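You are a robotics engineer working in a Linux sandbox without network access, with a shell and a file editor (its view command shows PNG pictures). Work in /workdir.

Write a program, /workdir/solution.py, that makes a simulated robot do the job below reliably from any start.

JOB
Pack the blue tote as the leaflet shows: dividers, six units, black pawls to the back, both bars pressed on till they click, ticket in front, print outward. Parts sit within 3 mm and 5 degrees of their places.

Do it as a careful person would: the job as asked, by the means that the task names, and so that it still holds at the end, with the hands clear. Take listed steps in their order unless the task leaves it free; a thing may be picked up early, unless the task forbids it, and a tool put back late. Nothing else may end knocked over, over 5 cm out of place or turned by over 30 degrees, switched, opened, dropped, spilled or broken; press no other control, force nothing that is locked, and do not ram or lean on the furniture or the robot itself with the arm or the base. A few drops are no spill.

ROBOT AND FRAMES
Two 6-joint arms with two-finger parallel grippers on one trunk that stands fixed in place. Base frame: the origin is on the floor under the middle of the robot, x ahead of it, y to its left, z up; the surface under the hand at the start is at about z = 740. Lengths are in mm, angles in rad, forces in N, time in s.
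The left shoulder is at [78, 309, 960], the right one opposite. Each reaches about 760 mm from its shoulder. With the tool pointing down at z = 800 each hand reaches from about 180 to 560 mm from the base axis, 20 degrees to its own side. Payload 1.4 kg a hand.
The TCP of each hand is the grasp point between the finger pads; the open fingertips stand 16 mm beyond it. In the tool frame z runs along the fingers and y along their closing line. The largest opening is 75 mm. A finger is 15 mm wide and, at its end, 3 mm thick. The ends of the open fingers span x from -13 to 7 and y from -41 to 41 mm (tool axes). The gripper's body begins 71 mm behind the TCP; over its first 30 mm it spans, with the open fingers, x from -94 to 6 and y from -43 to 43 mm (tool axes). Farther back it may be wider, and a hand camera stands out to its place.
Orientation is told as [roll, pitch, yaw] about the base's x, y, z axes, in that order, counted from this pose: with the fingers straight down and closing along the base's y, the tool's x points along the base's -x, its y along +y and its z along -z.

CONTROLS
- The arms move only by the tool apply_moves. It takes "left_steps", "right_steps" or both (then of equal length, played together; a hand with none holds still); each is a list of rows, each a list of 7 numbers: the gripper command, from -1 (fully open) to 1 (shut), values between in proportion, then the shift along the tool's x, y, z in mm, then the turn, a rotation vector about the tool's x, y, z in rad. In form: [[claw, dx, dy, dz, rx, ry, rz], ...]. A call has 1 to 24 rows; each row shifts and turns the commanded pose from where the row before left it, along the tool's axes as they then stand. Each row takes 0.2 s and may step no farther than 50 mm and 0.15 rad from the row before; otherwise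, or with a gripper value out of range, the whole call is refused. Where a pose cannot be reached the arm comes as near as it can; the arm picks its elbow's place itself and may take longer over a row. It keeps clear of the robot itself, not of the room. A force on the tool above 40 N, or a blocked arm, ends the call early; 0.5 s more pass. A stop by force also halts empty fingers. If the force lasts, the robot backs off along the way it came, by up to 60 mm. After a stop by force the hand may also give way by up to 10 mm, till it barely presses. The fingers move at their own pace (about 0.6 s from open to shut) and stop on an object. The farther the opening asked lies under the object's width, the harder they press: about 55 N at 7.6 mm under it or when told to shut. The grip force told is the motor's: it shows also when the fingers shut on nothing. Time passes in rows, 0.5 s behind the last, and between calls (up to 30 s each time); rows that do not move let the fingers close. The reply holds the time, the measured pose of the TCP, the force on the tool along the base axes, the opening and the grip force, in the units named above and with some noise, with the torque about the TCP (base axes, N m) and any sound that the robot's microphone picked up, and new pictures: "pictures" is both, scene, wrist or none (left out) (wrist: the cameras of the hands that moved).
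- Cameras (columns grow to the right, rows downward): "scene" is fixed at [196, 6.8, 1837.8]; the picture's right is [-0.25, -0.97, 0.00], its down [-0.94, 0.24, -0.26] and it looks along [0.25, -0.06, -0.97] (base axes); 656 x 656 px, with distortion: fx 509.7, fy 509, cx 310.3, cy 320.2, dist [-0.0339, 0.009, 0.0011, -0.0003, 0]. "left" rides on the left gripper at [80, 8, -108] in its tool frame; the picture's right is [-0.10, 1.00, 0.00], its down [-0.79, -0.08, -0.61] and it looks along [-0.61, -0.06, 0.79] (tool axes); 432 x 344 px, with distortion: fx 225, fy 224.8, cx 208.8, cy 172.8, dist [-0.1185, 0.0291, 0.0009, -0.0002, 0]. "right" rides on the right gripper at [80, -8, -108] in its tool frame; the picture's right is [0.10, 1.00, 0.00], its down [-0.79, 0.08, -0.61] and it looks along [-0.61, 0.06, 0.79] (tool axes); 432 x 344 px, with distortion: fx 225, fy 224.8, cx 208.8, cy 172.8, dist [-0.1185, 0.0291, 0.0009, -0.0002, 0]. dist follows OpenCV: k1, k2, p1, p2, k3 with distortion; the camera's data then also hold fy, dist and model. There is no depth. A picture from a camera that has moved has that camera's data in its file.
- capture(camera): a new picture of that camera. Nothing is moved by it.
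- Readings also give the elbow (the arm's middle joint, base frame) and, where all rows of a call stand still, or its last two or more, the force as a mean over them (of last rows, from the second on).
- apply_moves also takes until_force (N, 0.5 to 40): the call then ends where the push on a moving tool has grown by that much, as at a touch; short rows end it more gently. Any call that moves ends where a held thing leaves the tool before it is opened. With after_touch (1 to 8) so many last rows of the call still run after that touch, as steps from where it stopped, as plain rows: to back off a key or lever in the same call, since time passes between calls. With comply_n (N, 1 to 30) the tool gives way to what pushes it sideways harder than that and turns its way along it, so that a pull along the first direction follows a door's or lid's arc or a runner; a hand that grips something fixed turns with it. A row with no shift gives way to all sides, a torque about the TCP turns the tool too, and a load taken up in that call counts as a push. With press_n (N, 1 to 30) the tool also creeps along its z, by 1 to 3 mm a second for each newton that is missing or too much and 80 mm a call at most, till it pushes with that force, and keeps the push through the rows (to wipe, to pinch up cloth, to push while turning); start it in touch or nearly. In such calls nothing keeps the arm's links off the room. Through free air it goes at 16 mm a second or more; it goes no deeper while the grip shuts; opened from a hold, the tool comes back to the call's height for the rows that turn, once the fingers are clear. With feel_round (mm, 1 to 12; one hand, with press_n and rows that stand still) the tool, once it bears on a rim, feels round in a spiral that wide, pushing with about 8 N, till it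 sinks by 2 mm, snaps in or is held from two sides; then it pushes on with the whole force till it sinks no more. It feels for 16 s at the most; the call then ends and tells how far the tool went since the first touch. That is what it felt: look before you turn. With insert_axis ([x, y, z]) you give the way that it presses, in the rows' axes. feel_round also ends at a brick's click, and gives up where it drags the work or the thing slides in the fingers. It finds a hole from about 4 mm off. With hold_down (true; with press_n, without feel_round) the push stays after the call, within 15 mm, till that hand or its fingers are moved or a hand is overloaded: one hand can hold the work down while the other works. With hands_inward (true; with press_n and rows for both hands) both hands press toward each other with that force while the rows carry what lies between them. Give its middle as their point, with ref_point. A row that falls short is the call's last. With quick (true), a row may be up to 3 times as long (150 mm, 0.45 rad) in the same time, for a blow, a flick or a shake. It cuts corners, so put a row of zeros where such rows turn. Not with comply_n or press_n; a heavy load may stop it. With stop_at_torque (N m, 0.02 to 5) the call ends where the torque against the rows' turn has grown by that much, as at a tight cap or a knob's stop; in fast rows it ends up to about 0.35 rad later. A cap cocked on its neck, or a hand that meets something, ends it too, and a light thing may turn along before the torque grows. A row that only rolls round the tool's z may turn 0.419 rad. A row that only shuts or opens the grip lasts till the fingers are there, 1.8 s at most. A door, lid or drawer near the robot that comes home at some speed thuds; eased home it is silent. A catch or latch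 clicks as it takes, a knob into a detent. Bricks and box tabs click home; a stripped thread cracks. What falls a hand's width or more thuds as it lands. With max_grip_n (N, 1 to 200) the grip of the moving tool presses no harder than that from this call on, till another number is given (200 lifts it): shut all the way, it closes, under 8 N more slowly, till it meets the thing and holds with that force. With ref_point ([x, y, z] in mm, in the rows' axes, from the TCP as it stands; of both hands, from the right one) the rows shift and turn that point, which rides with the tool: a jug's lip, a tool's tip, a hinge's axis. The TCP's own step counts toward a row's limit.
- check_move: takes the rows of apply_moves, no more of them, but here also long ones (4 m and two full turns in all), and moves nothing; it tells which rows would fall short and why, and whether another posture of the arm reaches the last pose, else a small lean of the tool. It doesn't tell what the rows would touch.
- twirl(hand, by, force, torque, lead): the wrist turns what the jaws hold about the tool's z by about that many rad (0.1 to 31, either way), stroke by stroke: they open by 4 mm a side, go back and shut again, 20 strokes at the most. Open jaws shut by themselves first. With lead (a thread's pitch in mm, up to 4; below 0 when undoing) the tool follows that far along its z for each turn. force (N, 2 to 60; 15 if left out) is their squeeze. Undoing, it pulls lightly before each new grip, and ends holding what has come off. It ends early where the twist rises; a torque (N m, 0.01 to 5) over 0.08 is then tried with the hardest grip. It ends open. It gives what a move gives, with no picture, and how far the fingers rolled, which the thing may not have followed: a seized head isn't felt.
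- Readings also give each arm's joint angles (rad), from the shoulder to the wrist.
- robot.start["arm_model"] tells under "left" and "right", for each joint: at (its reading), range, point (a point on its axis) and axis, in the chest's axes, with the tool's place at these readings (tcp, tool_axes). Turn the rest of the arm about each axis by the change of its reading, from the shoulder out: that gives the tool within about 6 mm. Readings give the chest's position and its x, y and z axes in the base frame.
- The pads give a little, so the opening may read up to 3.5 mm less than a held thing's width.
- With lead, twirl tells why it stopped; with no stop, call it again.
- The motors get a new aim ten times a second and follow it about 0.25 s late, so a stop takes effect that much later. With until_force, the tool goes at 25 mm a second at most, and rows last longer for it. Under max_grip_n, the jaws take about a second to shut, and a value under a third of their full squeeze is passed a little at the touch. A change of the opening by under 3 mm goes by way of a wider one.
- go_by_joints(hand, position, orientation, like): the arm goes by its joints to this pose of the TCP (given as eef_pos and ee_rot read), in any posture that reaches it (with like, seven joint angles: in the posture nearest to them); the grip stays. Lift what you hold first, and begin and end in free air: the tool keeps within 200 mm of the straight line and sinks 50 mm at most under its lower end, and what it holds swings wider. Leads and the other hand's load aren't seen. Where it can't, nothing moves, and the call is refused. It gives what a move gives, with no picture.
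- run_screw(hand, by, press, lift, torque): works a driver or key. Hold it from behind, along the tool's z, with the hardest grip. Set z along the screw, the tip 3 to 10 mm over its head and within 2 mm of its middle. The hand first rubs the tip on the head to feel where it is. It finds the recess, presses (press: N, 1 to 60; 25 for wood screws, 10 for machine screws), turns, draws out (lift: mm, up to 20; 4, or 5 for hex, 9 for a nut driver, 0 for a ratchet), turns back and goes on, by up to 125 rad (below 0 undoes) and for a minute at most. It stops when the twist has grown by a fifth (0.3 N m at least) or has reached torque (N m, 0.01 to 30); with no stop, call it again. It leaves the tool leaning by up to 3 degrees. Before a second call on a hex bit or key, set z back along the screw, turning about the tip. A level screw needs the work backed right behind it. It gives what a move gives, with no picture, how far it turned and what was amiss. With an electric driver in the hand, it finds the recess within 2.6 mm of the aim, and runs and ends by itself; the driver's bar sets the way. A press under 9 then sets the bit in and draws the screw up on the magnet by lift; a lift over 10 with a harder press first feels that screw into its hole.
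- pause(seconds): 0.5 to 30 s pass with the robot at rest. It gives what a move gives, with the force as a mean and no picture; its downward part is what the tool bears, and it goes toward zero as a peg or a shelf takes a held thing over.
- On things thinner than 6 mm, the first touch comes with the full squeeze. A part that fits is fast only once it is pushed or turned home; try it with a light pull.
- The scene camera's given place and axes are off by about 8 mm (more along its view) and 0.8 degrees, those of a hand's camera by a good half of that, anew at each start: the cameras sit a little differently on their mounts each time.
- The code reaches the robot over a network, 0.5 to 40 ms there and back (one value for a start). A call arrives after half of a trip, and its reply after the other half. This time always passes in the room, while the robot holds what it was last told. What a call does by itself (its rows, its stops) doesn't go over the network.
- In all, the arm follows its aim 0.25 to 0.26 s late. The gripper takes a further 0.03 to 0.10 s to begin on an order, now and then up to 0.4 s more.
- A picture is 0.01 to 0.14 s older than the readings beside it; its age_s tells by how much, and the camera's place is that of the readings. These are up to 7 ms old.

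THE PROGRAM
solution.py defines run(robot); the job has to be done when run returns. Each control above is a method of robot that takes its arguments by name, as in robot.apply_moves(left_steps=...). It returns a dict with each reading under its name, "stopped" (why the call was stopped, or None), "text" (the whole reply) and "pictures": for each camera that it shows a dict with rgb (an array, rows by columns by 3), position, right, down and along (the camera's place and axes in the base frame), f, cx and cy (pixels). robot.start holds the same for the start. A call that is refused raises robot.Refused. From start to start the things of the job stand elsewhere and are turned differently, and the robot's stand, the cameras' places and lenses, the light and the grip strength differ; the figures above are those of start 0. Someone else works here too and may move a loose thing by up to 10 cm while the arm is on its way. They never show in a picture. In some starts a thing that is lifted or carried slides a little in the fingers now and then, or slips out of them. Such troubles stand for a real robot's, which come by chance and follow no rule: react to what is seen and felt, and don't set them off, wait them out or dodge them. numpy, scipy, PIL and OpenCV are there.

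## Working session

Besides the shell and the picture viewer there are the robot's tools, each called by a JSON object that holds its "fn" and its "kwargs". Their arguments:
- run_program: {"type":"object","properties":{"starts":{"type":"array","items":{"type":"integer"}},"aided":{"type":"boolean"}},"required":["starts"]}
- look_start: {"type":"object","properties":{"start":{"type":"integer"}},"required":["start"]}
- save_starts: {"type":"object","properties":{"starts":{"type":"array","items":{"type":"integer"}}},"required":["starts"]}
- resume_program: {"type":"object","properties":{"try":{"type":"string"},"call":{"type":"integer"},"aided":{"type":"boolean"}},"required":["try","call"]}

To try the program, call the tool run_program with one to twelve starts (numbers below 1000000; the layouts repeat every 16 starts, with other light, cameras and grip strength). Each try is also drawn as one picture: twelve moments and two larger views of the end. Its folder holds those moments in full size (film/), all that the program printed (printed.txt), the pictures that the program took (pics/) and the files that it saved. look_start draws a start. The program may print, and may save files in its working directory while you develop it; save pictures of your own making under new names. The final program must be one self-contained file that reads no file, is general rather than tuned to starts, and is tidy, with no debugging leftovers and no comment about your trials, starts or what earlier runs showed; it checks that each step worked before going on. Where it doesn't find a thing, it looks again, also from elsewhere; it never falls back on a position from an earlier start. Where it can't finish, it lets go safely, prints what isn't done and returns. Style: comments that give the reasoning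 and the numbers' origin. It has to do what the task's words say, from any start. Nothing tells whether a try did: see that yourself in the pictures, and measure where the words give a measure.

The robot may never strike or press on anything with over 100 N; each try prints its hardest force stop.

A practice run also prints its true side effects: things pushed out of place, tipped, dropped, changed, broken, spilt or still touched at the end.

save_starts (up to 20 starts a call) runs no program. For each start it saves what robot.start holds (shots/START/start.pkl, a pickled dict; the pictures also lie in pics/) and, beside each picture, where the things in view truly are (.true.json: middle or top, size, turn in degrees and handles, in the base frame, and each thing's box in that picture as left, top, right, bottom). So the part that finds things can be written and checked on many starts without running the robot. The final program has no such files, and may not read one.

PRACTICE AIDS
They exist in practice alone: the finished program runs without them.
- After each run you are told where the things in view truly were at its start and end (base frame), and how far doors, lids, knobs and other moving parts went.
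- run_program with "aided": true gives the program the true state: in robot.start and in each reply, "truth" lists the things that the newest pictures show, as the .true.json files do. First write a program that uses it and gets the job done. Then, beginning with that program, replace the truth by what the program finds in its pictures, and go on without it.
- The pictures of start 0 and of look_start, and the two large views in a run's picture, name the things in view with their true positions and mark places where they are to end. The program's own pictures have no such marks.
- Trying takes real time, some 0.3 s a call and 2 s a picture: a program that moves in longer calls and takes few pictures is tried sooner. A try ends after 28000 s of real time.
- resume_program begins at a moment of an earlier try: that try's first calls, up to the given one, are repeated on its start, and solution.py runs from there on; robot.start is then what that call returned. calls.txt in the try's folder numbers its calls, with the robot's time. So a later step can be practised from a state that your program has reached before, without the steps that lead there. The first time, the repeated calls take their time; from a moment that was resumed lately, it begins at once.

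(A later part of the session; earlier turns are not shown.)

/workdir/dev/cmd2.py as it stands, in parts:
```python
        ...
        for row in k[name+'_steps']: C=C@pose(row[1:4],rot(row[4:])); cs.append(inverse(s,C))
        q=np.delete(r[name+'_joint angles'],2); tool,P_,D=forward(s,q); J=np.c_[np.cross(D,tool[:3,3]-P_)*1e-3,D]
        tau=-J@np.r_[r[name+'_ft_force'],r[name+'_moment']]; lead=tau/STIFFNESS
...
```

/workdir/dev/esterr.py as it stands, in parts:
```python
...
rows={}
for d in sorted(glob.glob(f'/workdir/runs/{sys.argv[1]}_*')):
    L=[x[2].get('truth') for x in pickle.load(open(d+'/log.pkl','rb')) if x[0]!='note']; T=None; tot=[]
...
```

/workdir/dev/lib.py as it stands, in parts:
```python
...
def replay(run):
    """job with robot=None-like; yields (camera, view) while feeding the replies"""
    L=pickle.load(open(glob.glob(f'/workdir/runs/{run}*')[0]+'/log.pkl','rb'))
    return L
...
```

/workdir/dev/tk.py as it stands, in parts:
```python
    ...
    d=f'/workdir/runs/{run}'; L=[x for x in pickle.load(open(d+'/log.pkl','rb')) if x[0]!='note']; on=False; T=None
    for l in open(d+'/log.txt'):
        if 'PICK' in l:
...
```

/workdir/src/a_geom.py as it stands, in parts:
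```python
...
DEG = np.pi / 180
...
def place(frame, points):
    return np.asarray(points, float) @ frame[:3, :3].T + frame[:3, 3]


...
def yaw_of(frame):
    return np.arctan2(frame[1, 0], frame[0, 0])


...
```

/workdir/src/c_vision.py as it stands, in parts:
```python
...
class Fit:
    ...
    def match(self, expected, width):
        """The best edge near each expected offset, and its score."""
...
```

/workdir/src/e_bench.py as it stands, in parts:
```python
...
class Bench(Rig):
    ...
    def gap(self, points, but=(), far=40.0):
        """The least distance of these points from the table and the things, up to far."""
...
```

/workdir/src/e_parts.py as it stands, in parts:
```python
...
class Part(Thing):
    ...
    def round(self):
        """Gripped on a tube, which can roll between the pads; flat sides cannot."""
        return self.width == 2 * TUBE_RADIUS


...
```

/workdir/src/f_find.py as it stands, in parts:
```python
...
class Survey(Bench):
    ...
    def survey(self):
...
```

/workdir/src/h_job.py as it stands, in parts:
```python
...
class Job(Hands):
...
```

```bash
cd /workdir; grep -h -H -E "TROUBLE|SEARCH|FOUND|REFUSED|GAVE" runs/026_*/log.txt | sed 's/runs\///;s/\/log.txt//' | cut -c1-130; tail -32 runs/026_start27/log.txt | cut -c1-170; cat dev/pic.py
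```

```text
026_start27:[37 98s] GAVE UP a unit was not found
026_start9:[497 898s] TROUBLE the unit is not where it was
026_start9:[497 898s] SEARCH unit [824.5 221.3 740.1] r[ 0.   0.  -2.2]
026_start9:[506 909s] FOUND [817.1 220.3 740.5] r[-0.   0.3 -3. ]
026_start9:[513 920s] TROUBLE the unit is not where it was
026_start9:[513 920s] SEARCH unit [817.1 220.3 740.5] r[-0.   0.3 -3. ]
026_start9:[522 932s] FOUND [817.2 220.1 740.6] r[ 0.3  0.4 -2.7]
026_start9:[529 942s] TROUBLE the unit is not where it was
026_start9:[529 942s] SEARCH unit [817.2 220.1 740.6] r[ 0.3  0.4 -2.7]
026_start9:[538 954s] FOUND [817.8 220.4 740.6] r[ 0.5  0.2 -2.3]
026_start9:[545 965s] TROUBLE the unit is not where it was
026_start9:[545 965s] SEARCH unit [821.6 221.2 740.8] r[ 0.6  0.2 -2.6]
026_start9:[563 999s] FOUND [817.4 220.4 740. ] r[-0.   0.  -2.3]
026_start9:[574 1021s] TROUBLE the unit is not between the fingers
026_start9:[574 1021s] SEARCH unit [817.4 220.  740. ] r[-0.   0.  -2.4]
026_start9:[590 1050s] FOUND [843.4 216.  740. ] r[  0.   0. -60.]
026_start9:[590 1050s] TROUBLE no grip takes a unit to its cell
026_start9:[590 1050s] TROUBLE no grip takes a unit to its cell
026_start9:[590 1050s] TROUBLE no grip takes a unit to its cell
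026_start9:[590 1050s] GAVE UP no grip takes a unit to its cell
[0 0s] see#1 True  doubt 13.9 [-1.7 -1.3  0.4] r[-0.3  0.2  0.2]
[0 0s] see#2 True  doubt 14.1 [10.2 -2.6 -3.4] r[-0.6 -0.2 -0.5]
[3 10s] see#3 True tote:0.76 doubt 14.4 [-0.5 -1.3 -5.4] r[0.1 0.1 0.1]
[3 10s] see#4 True tote:0.74 bar:0.88 bar:0.95 doubt 8.7 [ 0.2  0.1 -0.6] r[ 0.1 -0.   0. ]
[6 24s] see#5 True tote:0.75 doubt 18.1 [  3.4 -26.4  -3.2] r[-1.1  0.9  0.7]
[6 24s] see#6 True  doubt 0.3 [ 0. -0. -0.] r[-0. -0. -0.]
[9 30s] see#7 True tote:0.77 doubt 1.7 [-1.   0.2 -0.7] r[0.3 0.3 0.1]
[9 30s] see#8 True  doubt 0.2 [ 0. -0. -0.] r[-0. -0.  0.]
[13 38s] see#9 True tote:0.80 doubt 1.7 [-0.5 -0.4 -0.5] r[-0.1  0.2  0.1]
[13 38s] see#10 True  doubt 0.2 [0. 0. 0.] r[ 0. -0. -0.]
[16 43s] see#11 True tote:0.75 doubt 1.9 [ 0.1  1.1 -0. ] r[ 0.2 -0.1  0.2]
[16 43s] see#12 True  doubt 0.2 [ 0. -0.  0.] r[-0. -0.  0.]
[19 50s] see#13 True unit:0.65 doubt 3.5 [0.7 2.3 0.3] r[ 0.  -0.   3.9]
[19 50s] see#14 True unit:0.70 doubt 3.1 [0.3 0.4 0. ] r[ 0.  -0.  -3.7]
[19 50s] see#15 True unit:0.67 doubt 3.0 [1.4 0.8 0.1] r[ 0.  -0.  -3.6]
[19 50s] see#16 True unit:0.58 doubt 2.9 [ 0.4  0.4 -0. ] r[-0.  -0.  -7.4]
[19 50s] see#17 True unit:0.66 doubt 2.8 [1.8 0.7 0.1] r[ 0.  -0.   3.6]
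[22 66s] see#18 True tote:0.82 doubt 1.7
[25 72s] see#19 True tote:0.87 doubt 1.2
[28 78s] see#20 True tote:0.73 doubt 1.0
[31 85s] see#21 True tote:0.82 doubt 0.7
[34 92s] see#22 True tote:0.78 doubt 1.1
[37 98s] see#23 True tote:0.89 doubt 1.0
[37 98s] GAVE UP a unit was not found
[38 104s] real 144.9194576740265 cpu 39.481811017
import sys,pickle,glob,cv2,numpy as np
from data import sheet
# pic.py run call[:x0,y0,x1,y1] ... raw pictures by call number
L=[x for x in pickle.load(open(glob.glob(f'/workdir/runs/{sys.argv[1]}')[0]+'/log.pkl','rb')) if x[0]!='note']; ims=[]; W=int(sys.argv[2])
for a in sys.argv[3:]:
    n,*b=a.split(':'); im=list(L[int(n)][2]['pictures'].values())[0]['rgb']
    if im.shape[0]!=im.shape[1]: im=im[::-1,::-1]
    h,w=im.shape[:2]; x0,y0,x1,y1=map(float,b[0].split(',')) if b else (0,0,1,1)
    c=im[int(y0*h):int(y1*h),int(x0*w):int(x1*w)]; ims.append(cv2.resize(c,None,fx=W/c.shape[1],fy=W/c.shape[1],interpolation=cv2.INTER_CUBIC))
sheet(ims,cols=max(1,1500//W),labels=[a.split(':')[0] for a in sys.argv[3:]])
```

```bash
cd /workdir; awk '/PICK left unit \[8/{f=1} f' runs/026_start9/log.txt | head -60 | cut -c1-190
```

```text
[489 880s] PICK left unit [817.4 219.6] -1 tip [-30.    0.   27.5] lean 58
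[494 895s] see#155 True unit:0.57 doubt 4.6 [7.6 1.9 0.7] r[ 0.  -0.1 -0.9]
[496 898s]   move left by [  5.9   4.  -45.5] err [ 4.3  1.  13.8] r[-0.2 -1.6  0.2] F [-5.5  0.3  1.1] 
[497 898s] see#156 False unit:0.20 doubt 1.7 [ 0. -0.  0.] r[-0.  0. -0.]
[497 898s] TROUBLE the unit is not where it was
[497 898s] SEARCH unit [824.5 221.3 740.1] r[ 0.   0.  -2.2]
[500 902s] see#157 False  doubt 0.0
[503 906s] see#158 False  doubt 0.0
[506 909s] see#159 False  doubt 0.0
[506 909s] choose unit True [817.1 220.3 740.5] r[-0.   0.3 -3. ]
[506 909s] FOUND [817.1 220.3 740.5] r[-0.   0.3 -3. ]
[506 909s] TRUTH unit [814.0, 222.0, 767.0] 178.0 0 [740.0, 794.0] tote ([552.0, -35.0], -90.0) | est [265.  258.3   0.7] r[-0.1  0.2 -3. ]
[506 909s] PICK left unit [817.1 220.3] -3 tip [-30.    0.   27.5] lean 58
[510 917s] see#160 False unit:0.42 doubt 3.6 [ 0.  0. -0.] r[-0. -0.  0.]
[512 920s]   move left by [  3.3  -2.1 -24. ] err [ -5.7   1.3 -15.9] r[0.1 1.8 0.2] F [-0.6 -0.4 -1.4] 
[513 920s] see#161 False unit:0.23 doubt 2.4 [ 0.  0. -0.] r[ 0. -0.  0.]
[513 920s] TROUBLE the unit is not where it was
[513 920s] SEARCH unit [817.1 220.3 740.5] r[-0.   0.3 -3. ]
[516 924s] see#162 False  doubt 0.0
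[519 928s] see#163 True tote:0.68 doubt 2.0
[522 932s] see#164 False  doubt 0.0
[522 932s] choose unit True [817.2 220.1 740.6] r[ 0.3  0.4 -2.7]
[522 932s] FOUND [817.2 220.1 740.6] r[ 0.3  0.4 -2.7]
[522 932s] TRUTH unit [814.0, 222.0, 767.0] 178.0 0 [740.0, 794.0] tote ([552.0, -35.0], -90.0) | est [264.7 258.1   0.9] r[ 0.3  0.3 -2.7]
[522 932s] PICK left unit [817.2 220.1] -3 tip [-32.    0.   27.5] lean 58
[526 939s] see#165 False unit:0.46 doubt 3.6 [0. 0. 0.] r[-0.  0.  0.]
[528 942s]   move left by [  4.5  -0.1 -22.9] err [-0.7 -0.6  0.4] r[-0.2  0.2  0.1] F [ 0.9 -1.2 -0.5] 
[529 942s] see#166 False unit:0.21 doubt 2.7 [0. 0. 0.] r[-0. -0. -0.]
[529 942s] TROUBLE the unit is not where it was
[529 942s] SEARCH unit [817.2 220.1 740.6] r[ 0.3  0.4 -2.7]
[532 946s] see#167 False  doubt 0.0
[535 950s] see#168 True tote:0.75 doubt 1.8
[538 954s] see#169 False  doubt 0.0
[538 954s] choose unit True [817.8 220.4 740.6] r[ 0.5  0.2 -2.3]
[538 954s] FOUND [817.8 220.4 740.6] r[ 0.5  0.2 -2.3]
[538 954s] TRUTH unit [814.0, 222.0, 767.0] 178.0 0 [740.0, 794.0] tote ([552.0, -35.0], -90.0) | est [265.3 258.4   1.1] r[ 0.5  0.1 -2.2]
[538 954s] PICK left unit [817.8 220.4] -2 tip [-32.    0.   27.5] lean 58
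[542 962s] see#170 True unit:0.52 doubt 3.9 [4.1 0.9 0.6] r[ 0.1 -0.  -0.3]
[544 965s]   move left by [  4.5   0.8 -46.9] err [ -6.   -0.1 -21.8] r[0.2 2.3 0.1] F [ 8.2 -0.6 -2.3] 
[545 965s] see#171 False unit:0.07 doubt 1.4 [-0.  0.  0.] r[0. 0. 0.]
[545 965s] TROUBLE the unit is not where it was
[545 965s] SEARCH unit [821.6 221.2 740.8] r[ 0.6  0.2 -2.6]
[548 968s] see#172 False  doubt 0.0
[551 972s] see#173 True tote:1.00 doubt 1.8
[554 975s] see#174 False  doubt 0.0
[554 975s] choose unit False 
[563 999s] see#175 True tote:0.82 doubt 1.8
[563 999s] see#176 True unit:0.61 doubt 3.1 [ 2.  -0.9  0.2] r[ 0.  -0.  -2.3]
[563 999s] FOUND [817.4 220.4 740. ] r[-0.   0.  -2.3]
[563 999s] TRUTH unit [814.0, 222.0, 767.0] 178.0 0 [740.0, 794.0] tote ([552.0, -35.0], -90.0) | est [265.  257.5   0.5] r[ 0.  -0.1 -2.2]
[563 999s] PICK left unit [817.4 220.4] -2 tip [-30.    0.   27.5] lean 58
[567 1010s] see#177 False unit:0.45 doubt 3.9 [0. 0. 0.] r[ 0. -0.  0.]
[569 1014s]   move left by [  5.9  -0.6 -22.2] err [-1.3 -0.1 -3.3] r[0.1 0.2 0. ] F [-0.9 -0.7 -0.8] 
[570 1014s] see#178 False unit:0.36 doubt 2.7 [0. 0. 0.] r[-0. -0. -0.]
[571 1016s]   move left by [  3.6  -0.3 -25.2] err [ 4.6 -0.3 12.4] r[-0.2 -1.6 -0.1] F [ 0.3 -0.2  0.2] 
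[572 1018s]   aim True in 1: 1.6 -> [ 1.  -0.2 -0.  -0.  -0.1  0.1]
[573 1020s]   land 0 err [-0.5 -0.   2.6] F [-3.8  0.7 -0.1] 
[574 1021s] TROUBLE the unit is not between the fingers
[574 1021s] SEARCH unit [817.4 220.  740. ] r[-0.   0.  -2.4]
[577 1024s] see#179 False  doubt 0.0
```

```bash
cd /workdir/dev; python pic.py 026_start9 500 '570' '577' '580' '583' '500:0.3,0.2,0.7,0.7' '503:0.3,0.2,0.7,0.7'
```

```text
(no output)
```

View /workdir/v/a.png

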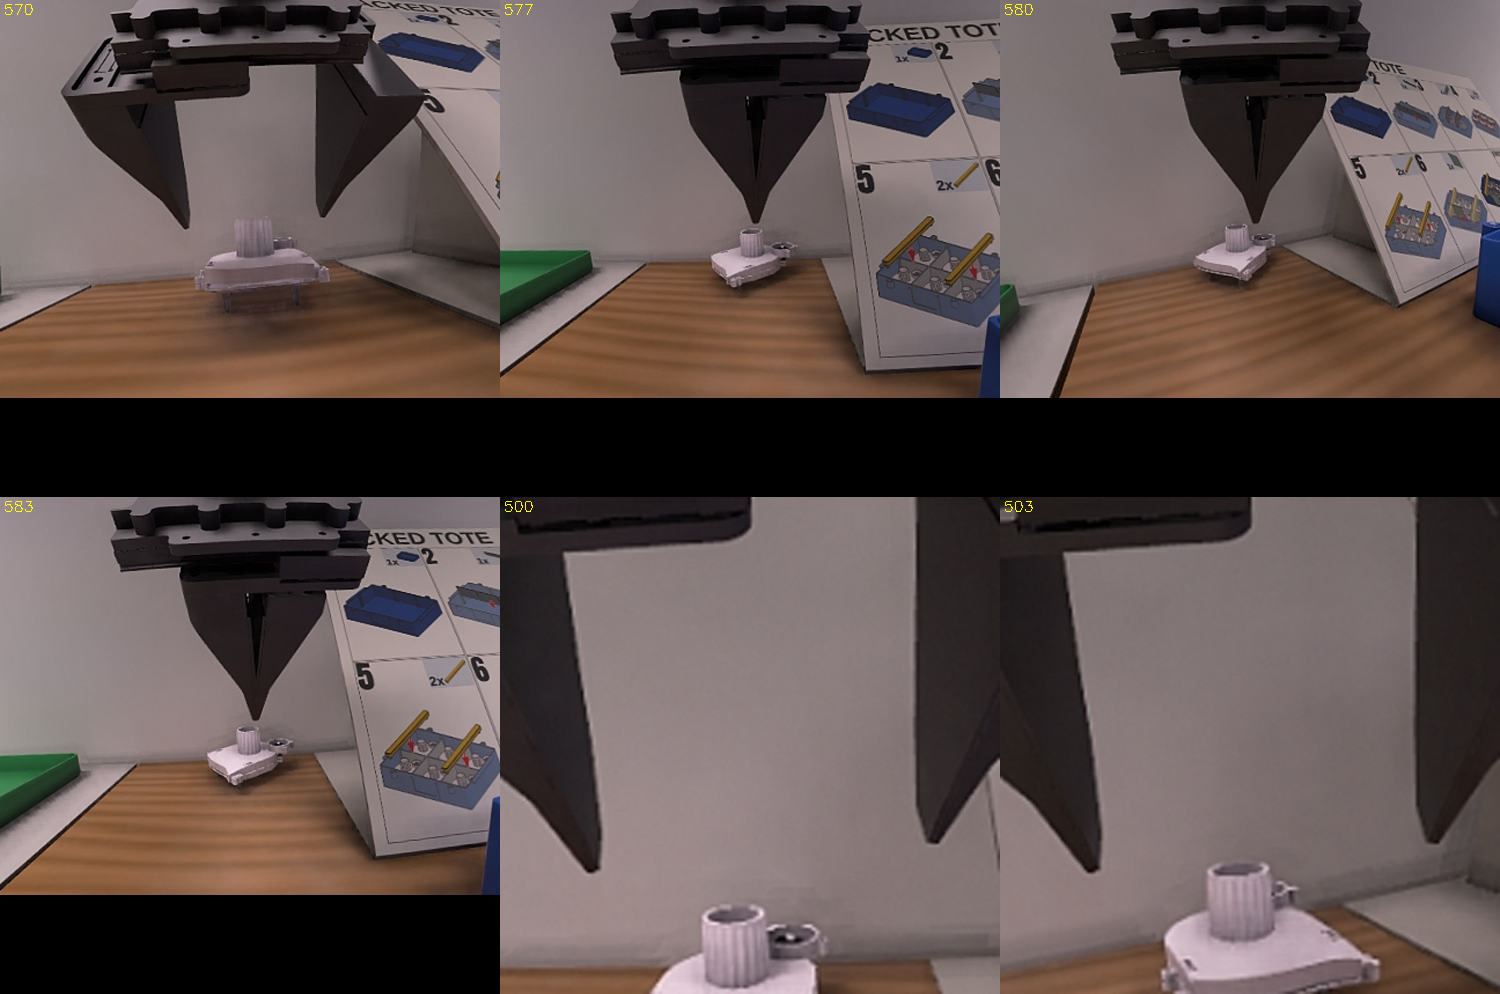

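```bash
cd /workdir/dev; grep -E "PICK left unit" ../runs/026_start9/log.txt | head -3 | cut -c1-100; python pic.py 026_start9 750 '570:0.33,0.5,0.73,0.82' '503:0.38,0.58,0.68,0.82' 
```

```text
[173 326s] PICK left unit [441.5 175.5] 174 tip [-0.  -0.3 34.7] lean 15
[235 443s] PICK left unit [562.2 178.7] 0 tip [ 2.4 -2.  36.7] lean 35
[270 500s] PICK left unit [429.2 285.4] 174 tip [-0.  -0.3 34.7] lean 15
```

View /workdir/v/a.png

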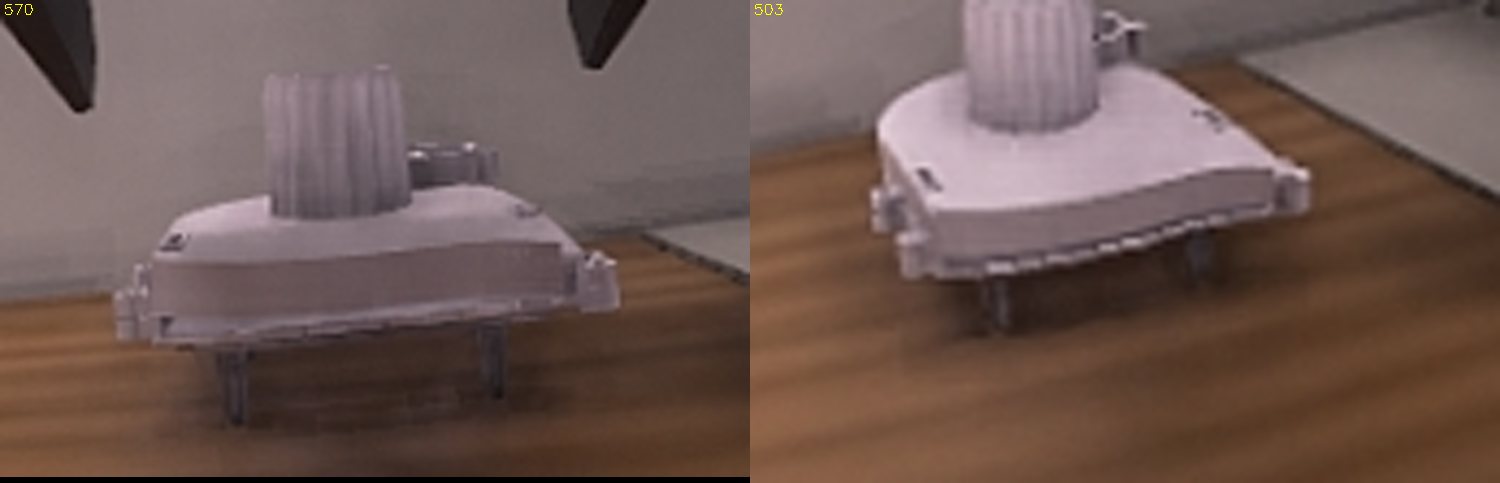

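```bash
cd /workdir/dev; python pic.py 026_start27 500 19 22 25 28 31 34
```

```text
(no output)
```

View /workdir/v/a.png

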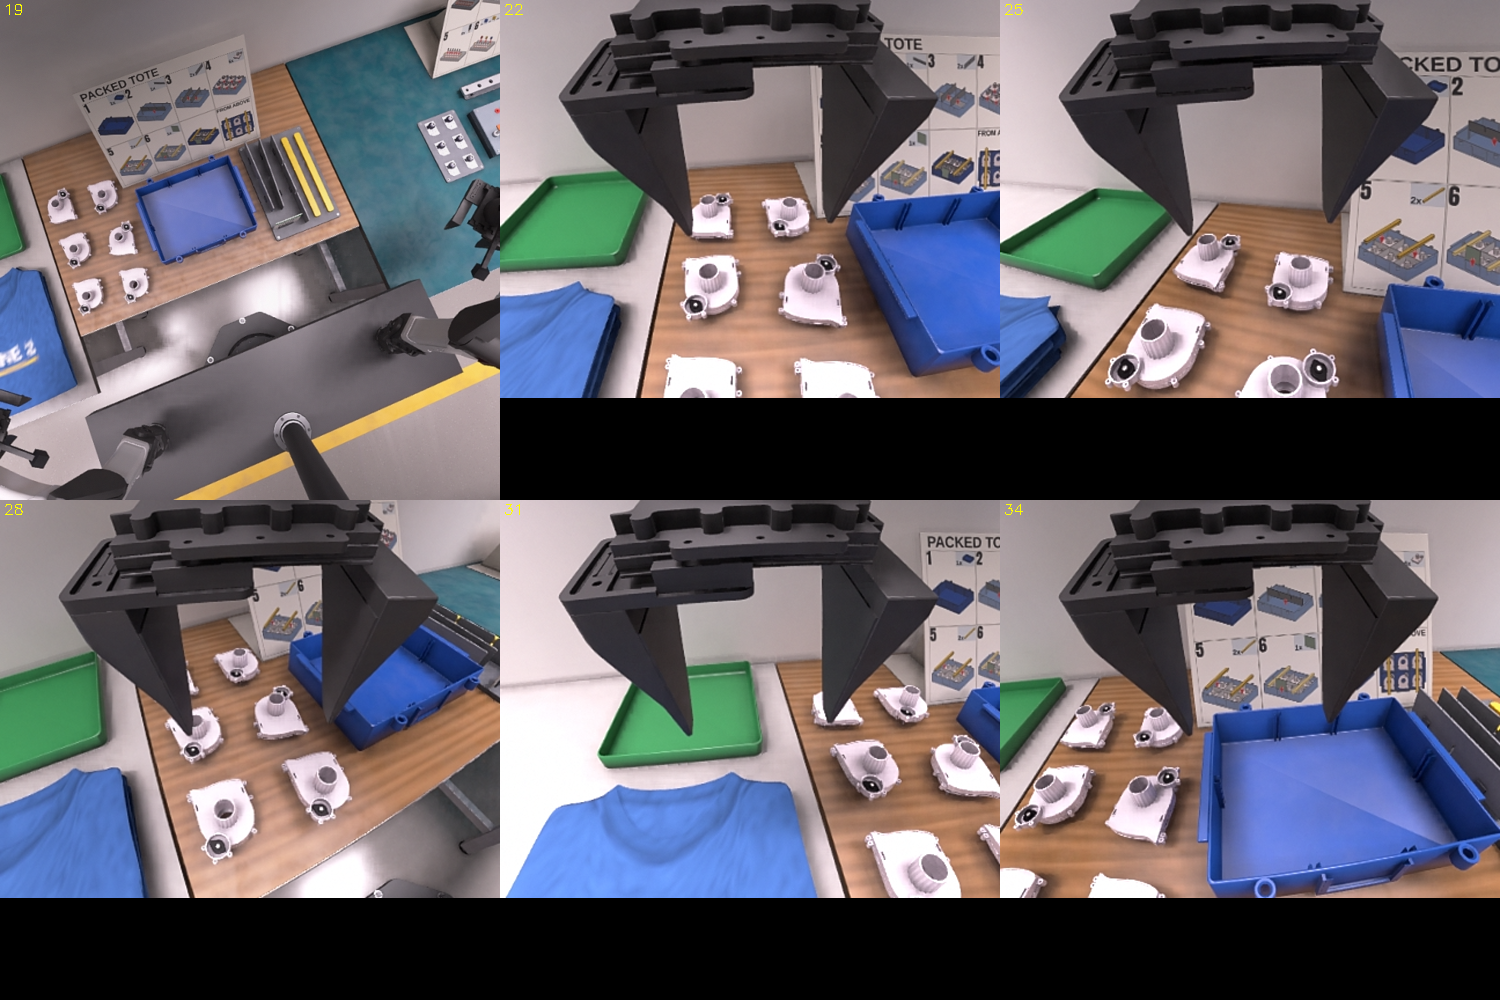

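```bash
cd /workdir/dev; cat > rp.py <<'EOF'
from lib import *
class Replay:
    """plays the logged replies back, whatever is asked"""
    class Refused(Exception): pass
    def __init__(s,run):
        s.L=[x for x in replay(run) if x[0]!='note']; s.start=s.L[0][2]; s.k=0
    def __getattr__(s,n):
        def f(**k):
            s.k+=1
            if s.k>=len(s.L) or s.L[s.k][0]!=n: raise StopIteration((s.k,n))
            return s.L[s.k][2]
        return f
EOF
cat > t3.py <<'EOF'
from rp import *
import lib
r=Replay('026_start27'); j=Job(r); _s=sweep
def sw(view,shape,h,c,rad,*a):
    o=_s(view,shape,h,c,rad,*a)
    if shape is j.units[0].shape: print(r.k,rad,[(round(float(l),2),*[int(x) for x in f[:2,3]],int(yaw_of(f)/DEG),int(j.gap(place(f,[(0,0,45)])))) for l,f in o[:1 if rad<20 else 8]])
    return o
lib.sweep=sw
try: j.survey()
except Exception as e: print(repr(e))
EOF
python t3.py | cut -c1-260 | head -30
```

```text
19 280 [(0.81, 685, 246, 180, 28), (0.8, 569, 364, 180, 40), (0.8, 439, 370, 180, 40), (0.78, 705, 372, 0, 40), (0.73, 423, 248, 180, 40), (0.69, 555, 244, 0, 40), (0.47, 495, 370, 0, 40), (0.46, 509, 70, -90, 40)]
19 14 [(0.81, 569, 362, 180, 40)]
19 14 [(0.81, 439, 370, 180, 40)]
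19 14 [(0.79, 705, 370, 0, 40)]
19 14 [(0.75, 421, 246, 180, 40)]
19 14 [(0.82, 555, 240, -14, 40)]
19 14 [(0.47, 507, 66, -90, 40)]
22 280 [(0.75, 565, 360, 180, -8), (0.69, 679, 246, 180, 28), (0.66, 699, 366, 0, -4), (0.63, 551, 244, 0, -5), (0.48, 435, 234, -90, 5), (0.46, 605, 102, 0, 40), (0.46, 587, 470, 90, -7), (0.45, 487, 366, 0, 16)]
22 14 [(0.43, 597, 92, 29, 40)]
25 280 [(0.73, 565, 360, 180, -8), (0.73, 699, 368, 0, -5), (0.69, 679, 246, 180, 28), (0.52, 553, 240, 0, -8), (0.51, 595, 458, 90, 4), (0.47, 815, 176, 135, -29), (0.44, 783, 526, 0, -15), (0.44, 531, 502, -45, -15)]
28 280 [(0.71, 437, 366, 180, -8), (0.7, 679, 246, 180, 28), (0.65, 421, 246, 180, -9), (0.64, 553, 244, 0, -7), (0.57, 581, 368, 45, 1), (0.47, 491, 108, 135, 38), (0.47, 809, 176, 45, -35), (0.44, 585, 474, 90, -11)]
28 14 [(0.5, 489, 108, 119, 36)]
31 280 [(0.74, 565, 360, 180, -8), (0.66, 679, 246, 180, 28), (0.66, 553, 246, 0, -5), (0.51, 691, 370, 0, 1), (0.5, 449, 354, -90, 6), (0.42, 881, 358, -90, 40), (0.42, 821, 58, 180, -23), (0.4, 801, 184, -45, -33)]
34 280 [(0.7, 565, 358, 180, -6), (0.68, 699, 366, 0, -4), (0.63, 553, 242, 0, -8), (0.48, 683, 248, 0, 30), (0.45, 451, 236, 0, 16), (0.43, 791, 526, 0, -15), (0.42, 605, 450, 90, 12), (0.42, 701, 514, -45, -15)]
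34 14 [(0.5, 683, 246, -14, 28)]
37 280 [(0.74, 565, 358, 180, -6), (0.74, 699, 368, 0, -5), (0.69, 679, 244, 180, 26), (0.63, 439, 364, 180, -6), (0.61, 553, 242, 0, -8), (0.46, 487, 364, 0, 16), (0.46, 443, 252, 45, 10), (0.45, 697, 524, 180, -15)]
Trouble('a unit was not found')
```

```bash
cd /workdir/dev; cat > an5.py <<'EOF'
from lib import *
import re,sys
for d in sorted(glob.glob(f'/workdir/runs/{sys.argv[1]}_*')):
    L=[x for x in replay(os.path.basename(d)) if x[0]!='note']; out=[]; arm=None; what=''
    for line in open(d+'/log.txt'):
        m=re.match(r'\[(\d+) \d+s\] PICK (\w+) (\w+)',line)
        if m: arm,what,first=m[2],m[3],True; lean=line.split()[-1]
        m=re.match(r'\[(\d+) \d+s\]   land ([\d.]+) err \[([^\]]*)',line)
        if m:
            k=L[int(m[1])][1]; a='left' if 'left_steps' in k else 'right'; el=L[int(m[1])][2][a+'_joint angles'][3]; e=np.array(m[3].split(),float).reshape(-1,3)
            if el<float(sys.argv[2]): out.append(f"{what[:2]}{'P' if m[2]=='0' else 'p' if m[2]=='3' else ''}:{el:.2f}/{lean}/{np.linalg.norm(e[:,:2],axis=1).max():.1f}")
    print(d[-7:],' '.join(out))
EOF
python an5.py 026 0.8; python an5.py 017 0.75; grep -h "aim" ../runs/026_*/log.txt | awk '{c[$4" "$6]++} END{for(k in c) print k,c[k]}' | sort | tr '\n' ';'
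```

```text
start20 lo:0.77/25/0.4
start27 
start28 
start30 lo:0.75/35/1.7
_start9 sh:0.75/25/0.9 unP:0.65/58/0.5
start16 lo:0.69/25/3.9
start17 
start18 
start19 lo:0.73/30/0.4 lo:0.72/30/2.4 un:0.68/55/0.6
start21 
start22 
start23 unP:0.69/60/1.8
start24 
start26 
start29 
start30 lo:0.71/35/1.5 lo:0.68/35/1.6 lo:0.59/35/0.7
start31 
False 7: 9;True 0: 62;True 1: 14;True 2: 7;True 3: 13;True 4: 6;True 5: 1;True 6: 1;
```

```bash
cd /workdir/dev; grep -A3 -E "PICK left unit \[(6[5-9]|7)" ../runs/026_start9/log.txt ../runs/026_start30/log.txt ../runs/017_start23/log.txt ../runs/017_start19/log.txt | grep -E "PICK|see" | cut -c9-120
```

```text
026_start9/log.txt:[393 720s] PICK left unit [699.1 193.3] -177 tip [-3.7  0.7 37.2] lean 40
026_start9/log.txt-[397 729s] see#134 True unit:0.79 tote:0.90 doubt 5.3 [ 2.2 -3.4  1.4] r[-0.1 -0.1  0.7]
026_start9/log.txt-[400 732s] see#135 True unit:0.78 tote:0.85 doubt 1.6 [-0.5  2.6 -0.5] r[0.1 0.1 0.2]
026_start30/log.txt:[401 714s] PICK left unit [729.6 243.3] 11 tip [ 4.1 -1.5 37.6] lean 45
026_start30/log.txt-[405 719s] see#140 True unit:0.79 doubt 4.7 [ 2.3 -4.8 -0. ] r[-0.  -0.  -1.8]
026_start30/log.txt-[408 723s] see#141 True unit:0.75 doubt 1.9 [-0.1  2.8 -0.9] r[0. 0. 0.]
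026_start30/log.txt:[430 760s] PICK left unit [701.3 133.2] -178 tip [-4.3  0.8 37.6] lean 45
026_start30/log.txt-[434 768s] see#147 True unit:0.81 tote:0.85 doubt 4.9 [-0.3 -3.7 -0.5] r[-0.   0.1  1.4]
026_start30/log.txt-[437 772s] see#148 True unit:0.73 tote:0.65 doubt 1.6 [-0.4  1.7 -0.2] r[0.1 0.  0.1]
017_start23/log.txt:[343 602s] PICK left unit [716.7 361.8] -10 tip [ 5.  -2.9 45.1] lean 60
017_start23/log.txt-[346 611s] see#156 True unit:0.83 tote:0.96 doubt 4.1 [-0.5 -3.6  0.4] r[-0.  -0.  -0.7]
017_start23/log.txt-[349 614s] see#157 False unit:0.38 tote:0.62 doubt 1.8 [-0. -0.  0.] r[ 0. -0. -0.]
017_start23/log.txt:[455 797s] PICK left unit [713.6 244.7] 180 tip [-4.4  0.  37.6] lean 45
017_start23/log.txt-[459 809s] see#184 True unit:0.73 doubt 5.5 [-1.7  1.  -0.1] r[-0.   0.   1.3]
017_start23/log.txt-[462 812s] see#185 True unit:0.71 doubt 1.6 [-0.1 -0.4 -0.2] r[ 0.1  0.  -0. ]
017_start19/log.txt:[210 373s] PICK left unit [721.4 302.4] 5 tip [ 4.7 -2.7 38.3] lean 55
017_start19/log.txt-[213 380s] see#120 True unit:0.80 doubt 5.2 [-2.7 -1.5 -0.5] r[-0.   0.  -0.7]
017_start19/log.txt-[216 383s] see#121 True unit:0.70 doubt 1.9 [-0.5  1.   0.6] r[-0.1 -0.  -0.7]
017_start19/log.txt:[451 797s] PICK left unit [749.1 192.3] -176 tip [-5.7  1.  38.6] lean 60
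017_start19/log.txt-[454 805s] see#183 True unit:0.74 doubt 5.6 [-1.6 -3.  -0. ] r[-0.   0.   0.8]
017_start19/log.txt-[457 808s] see#184 True unit:0.58 doubt 1.7 [-0.3  2.4 -0.4] r[ 0.   0.1 -0.1]
```

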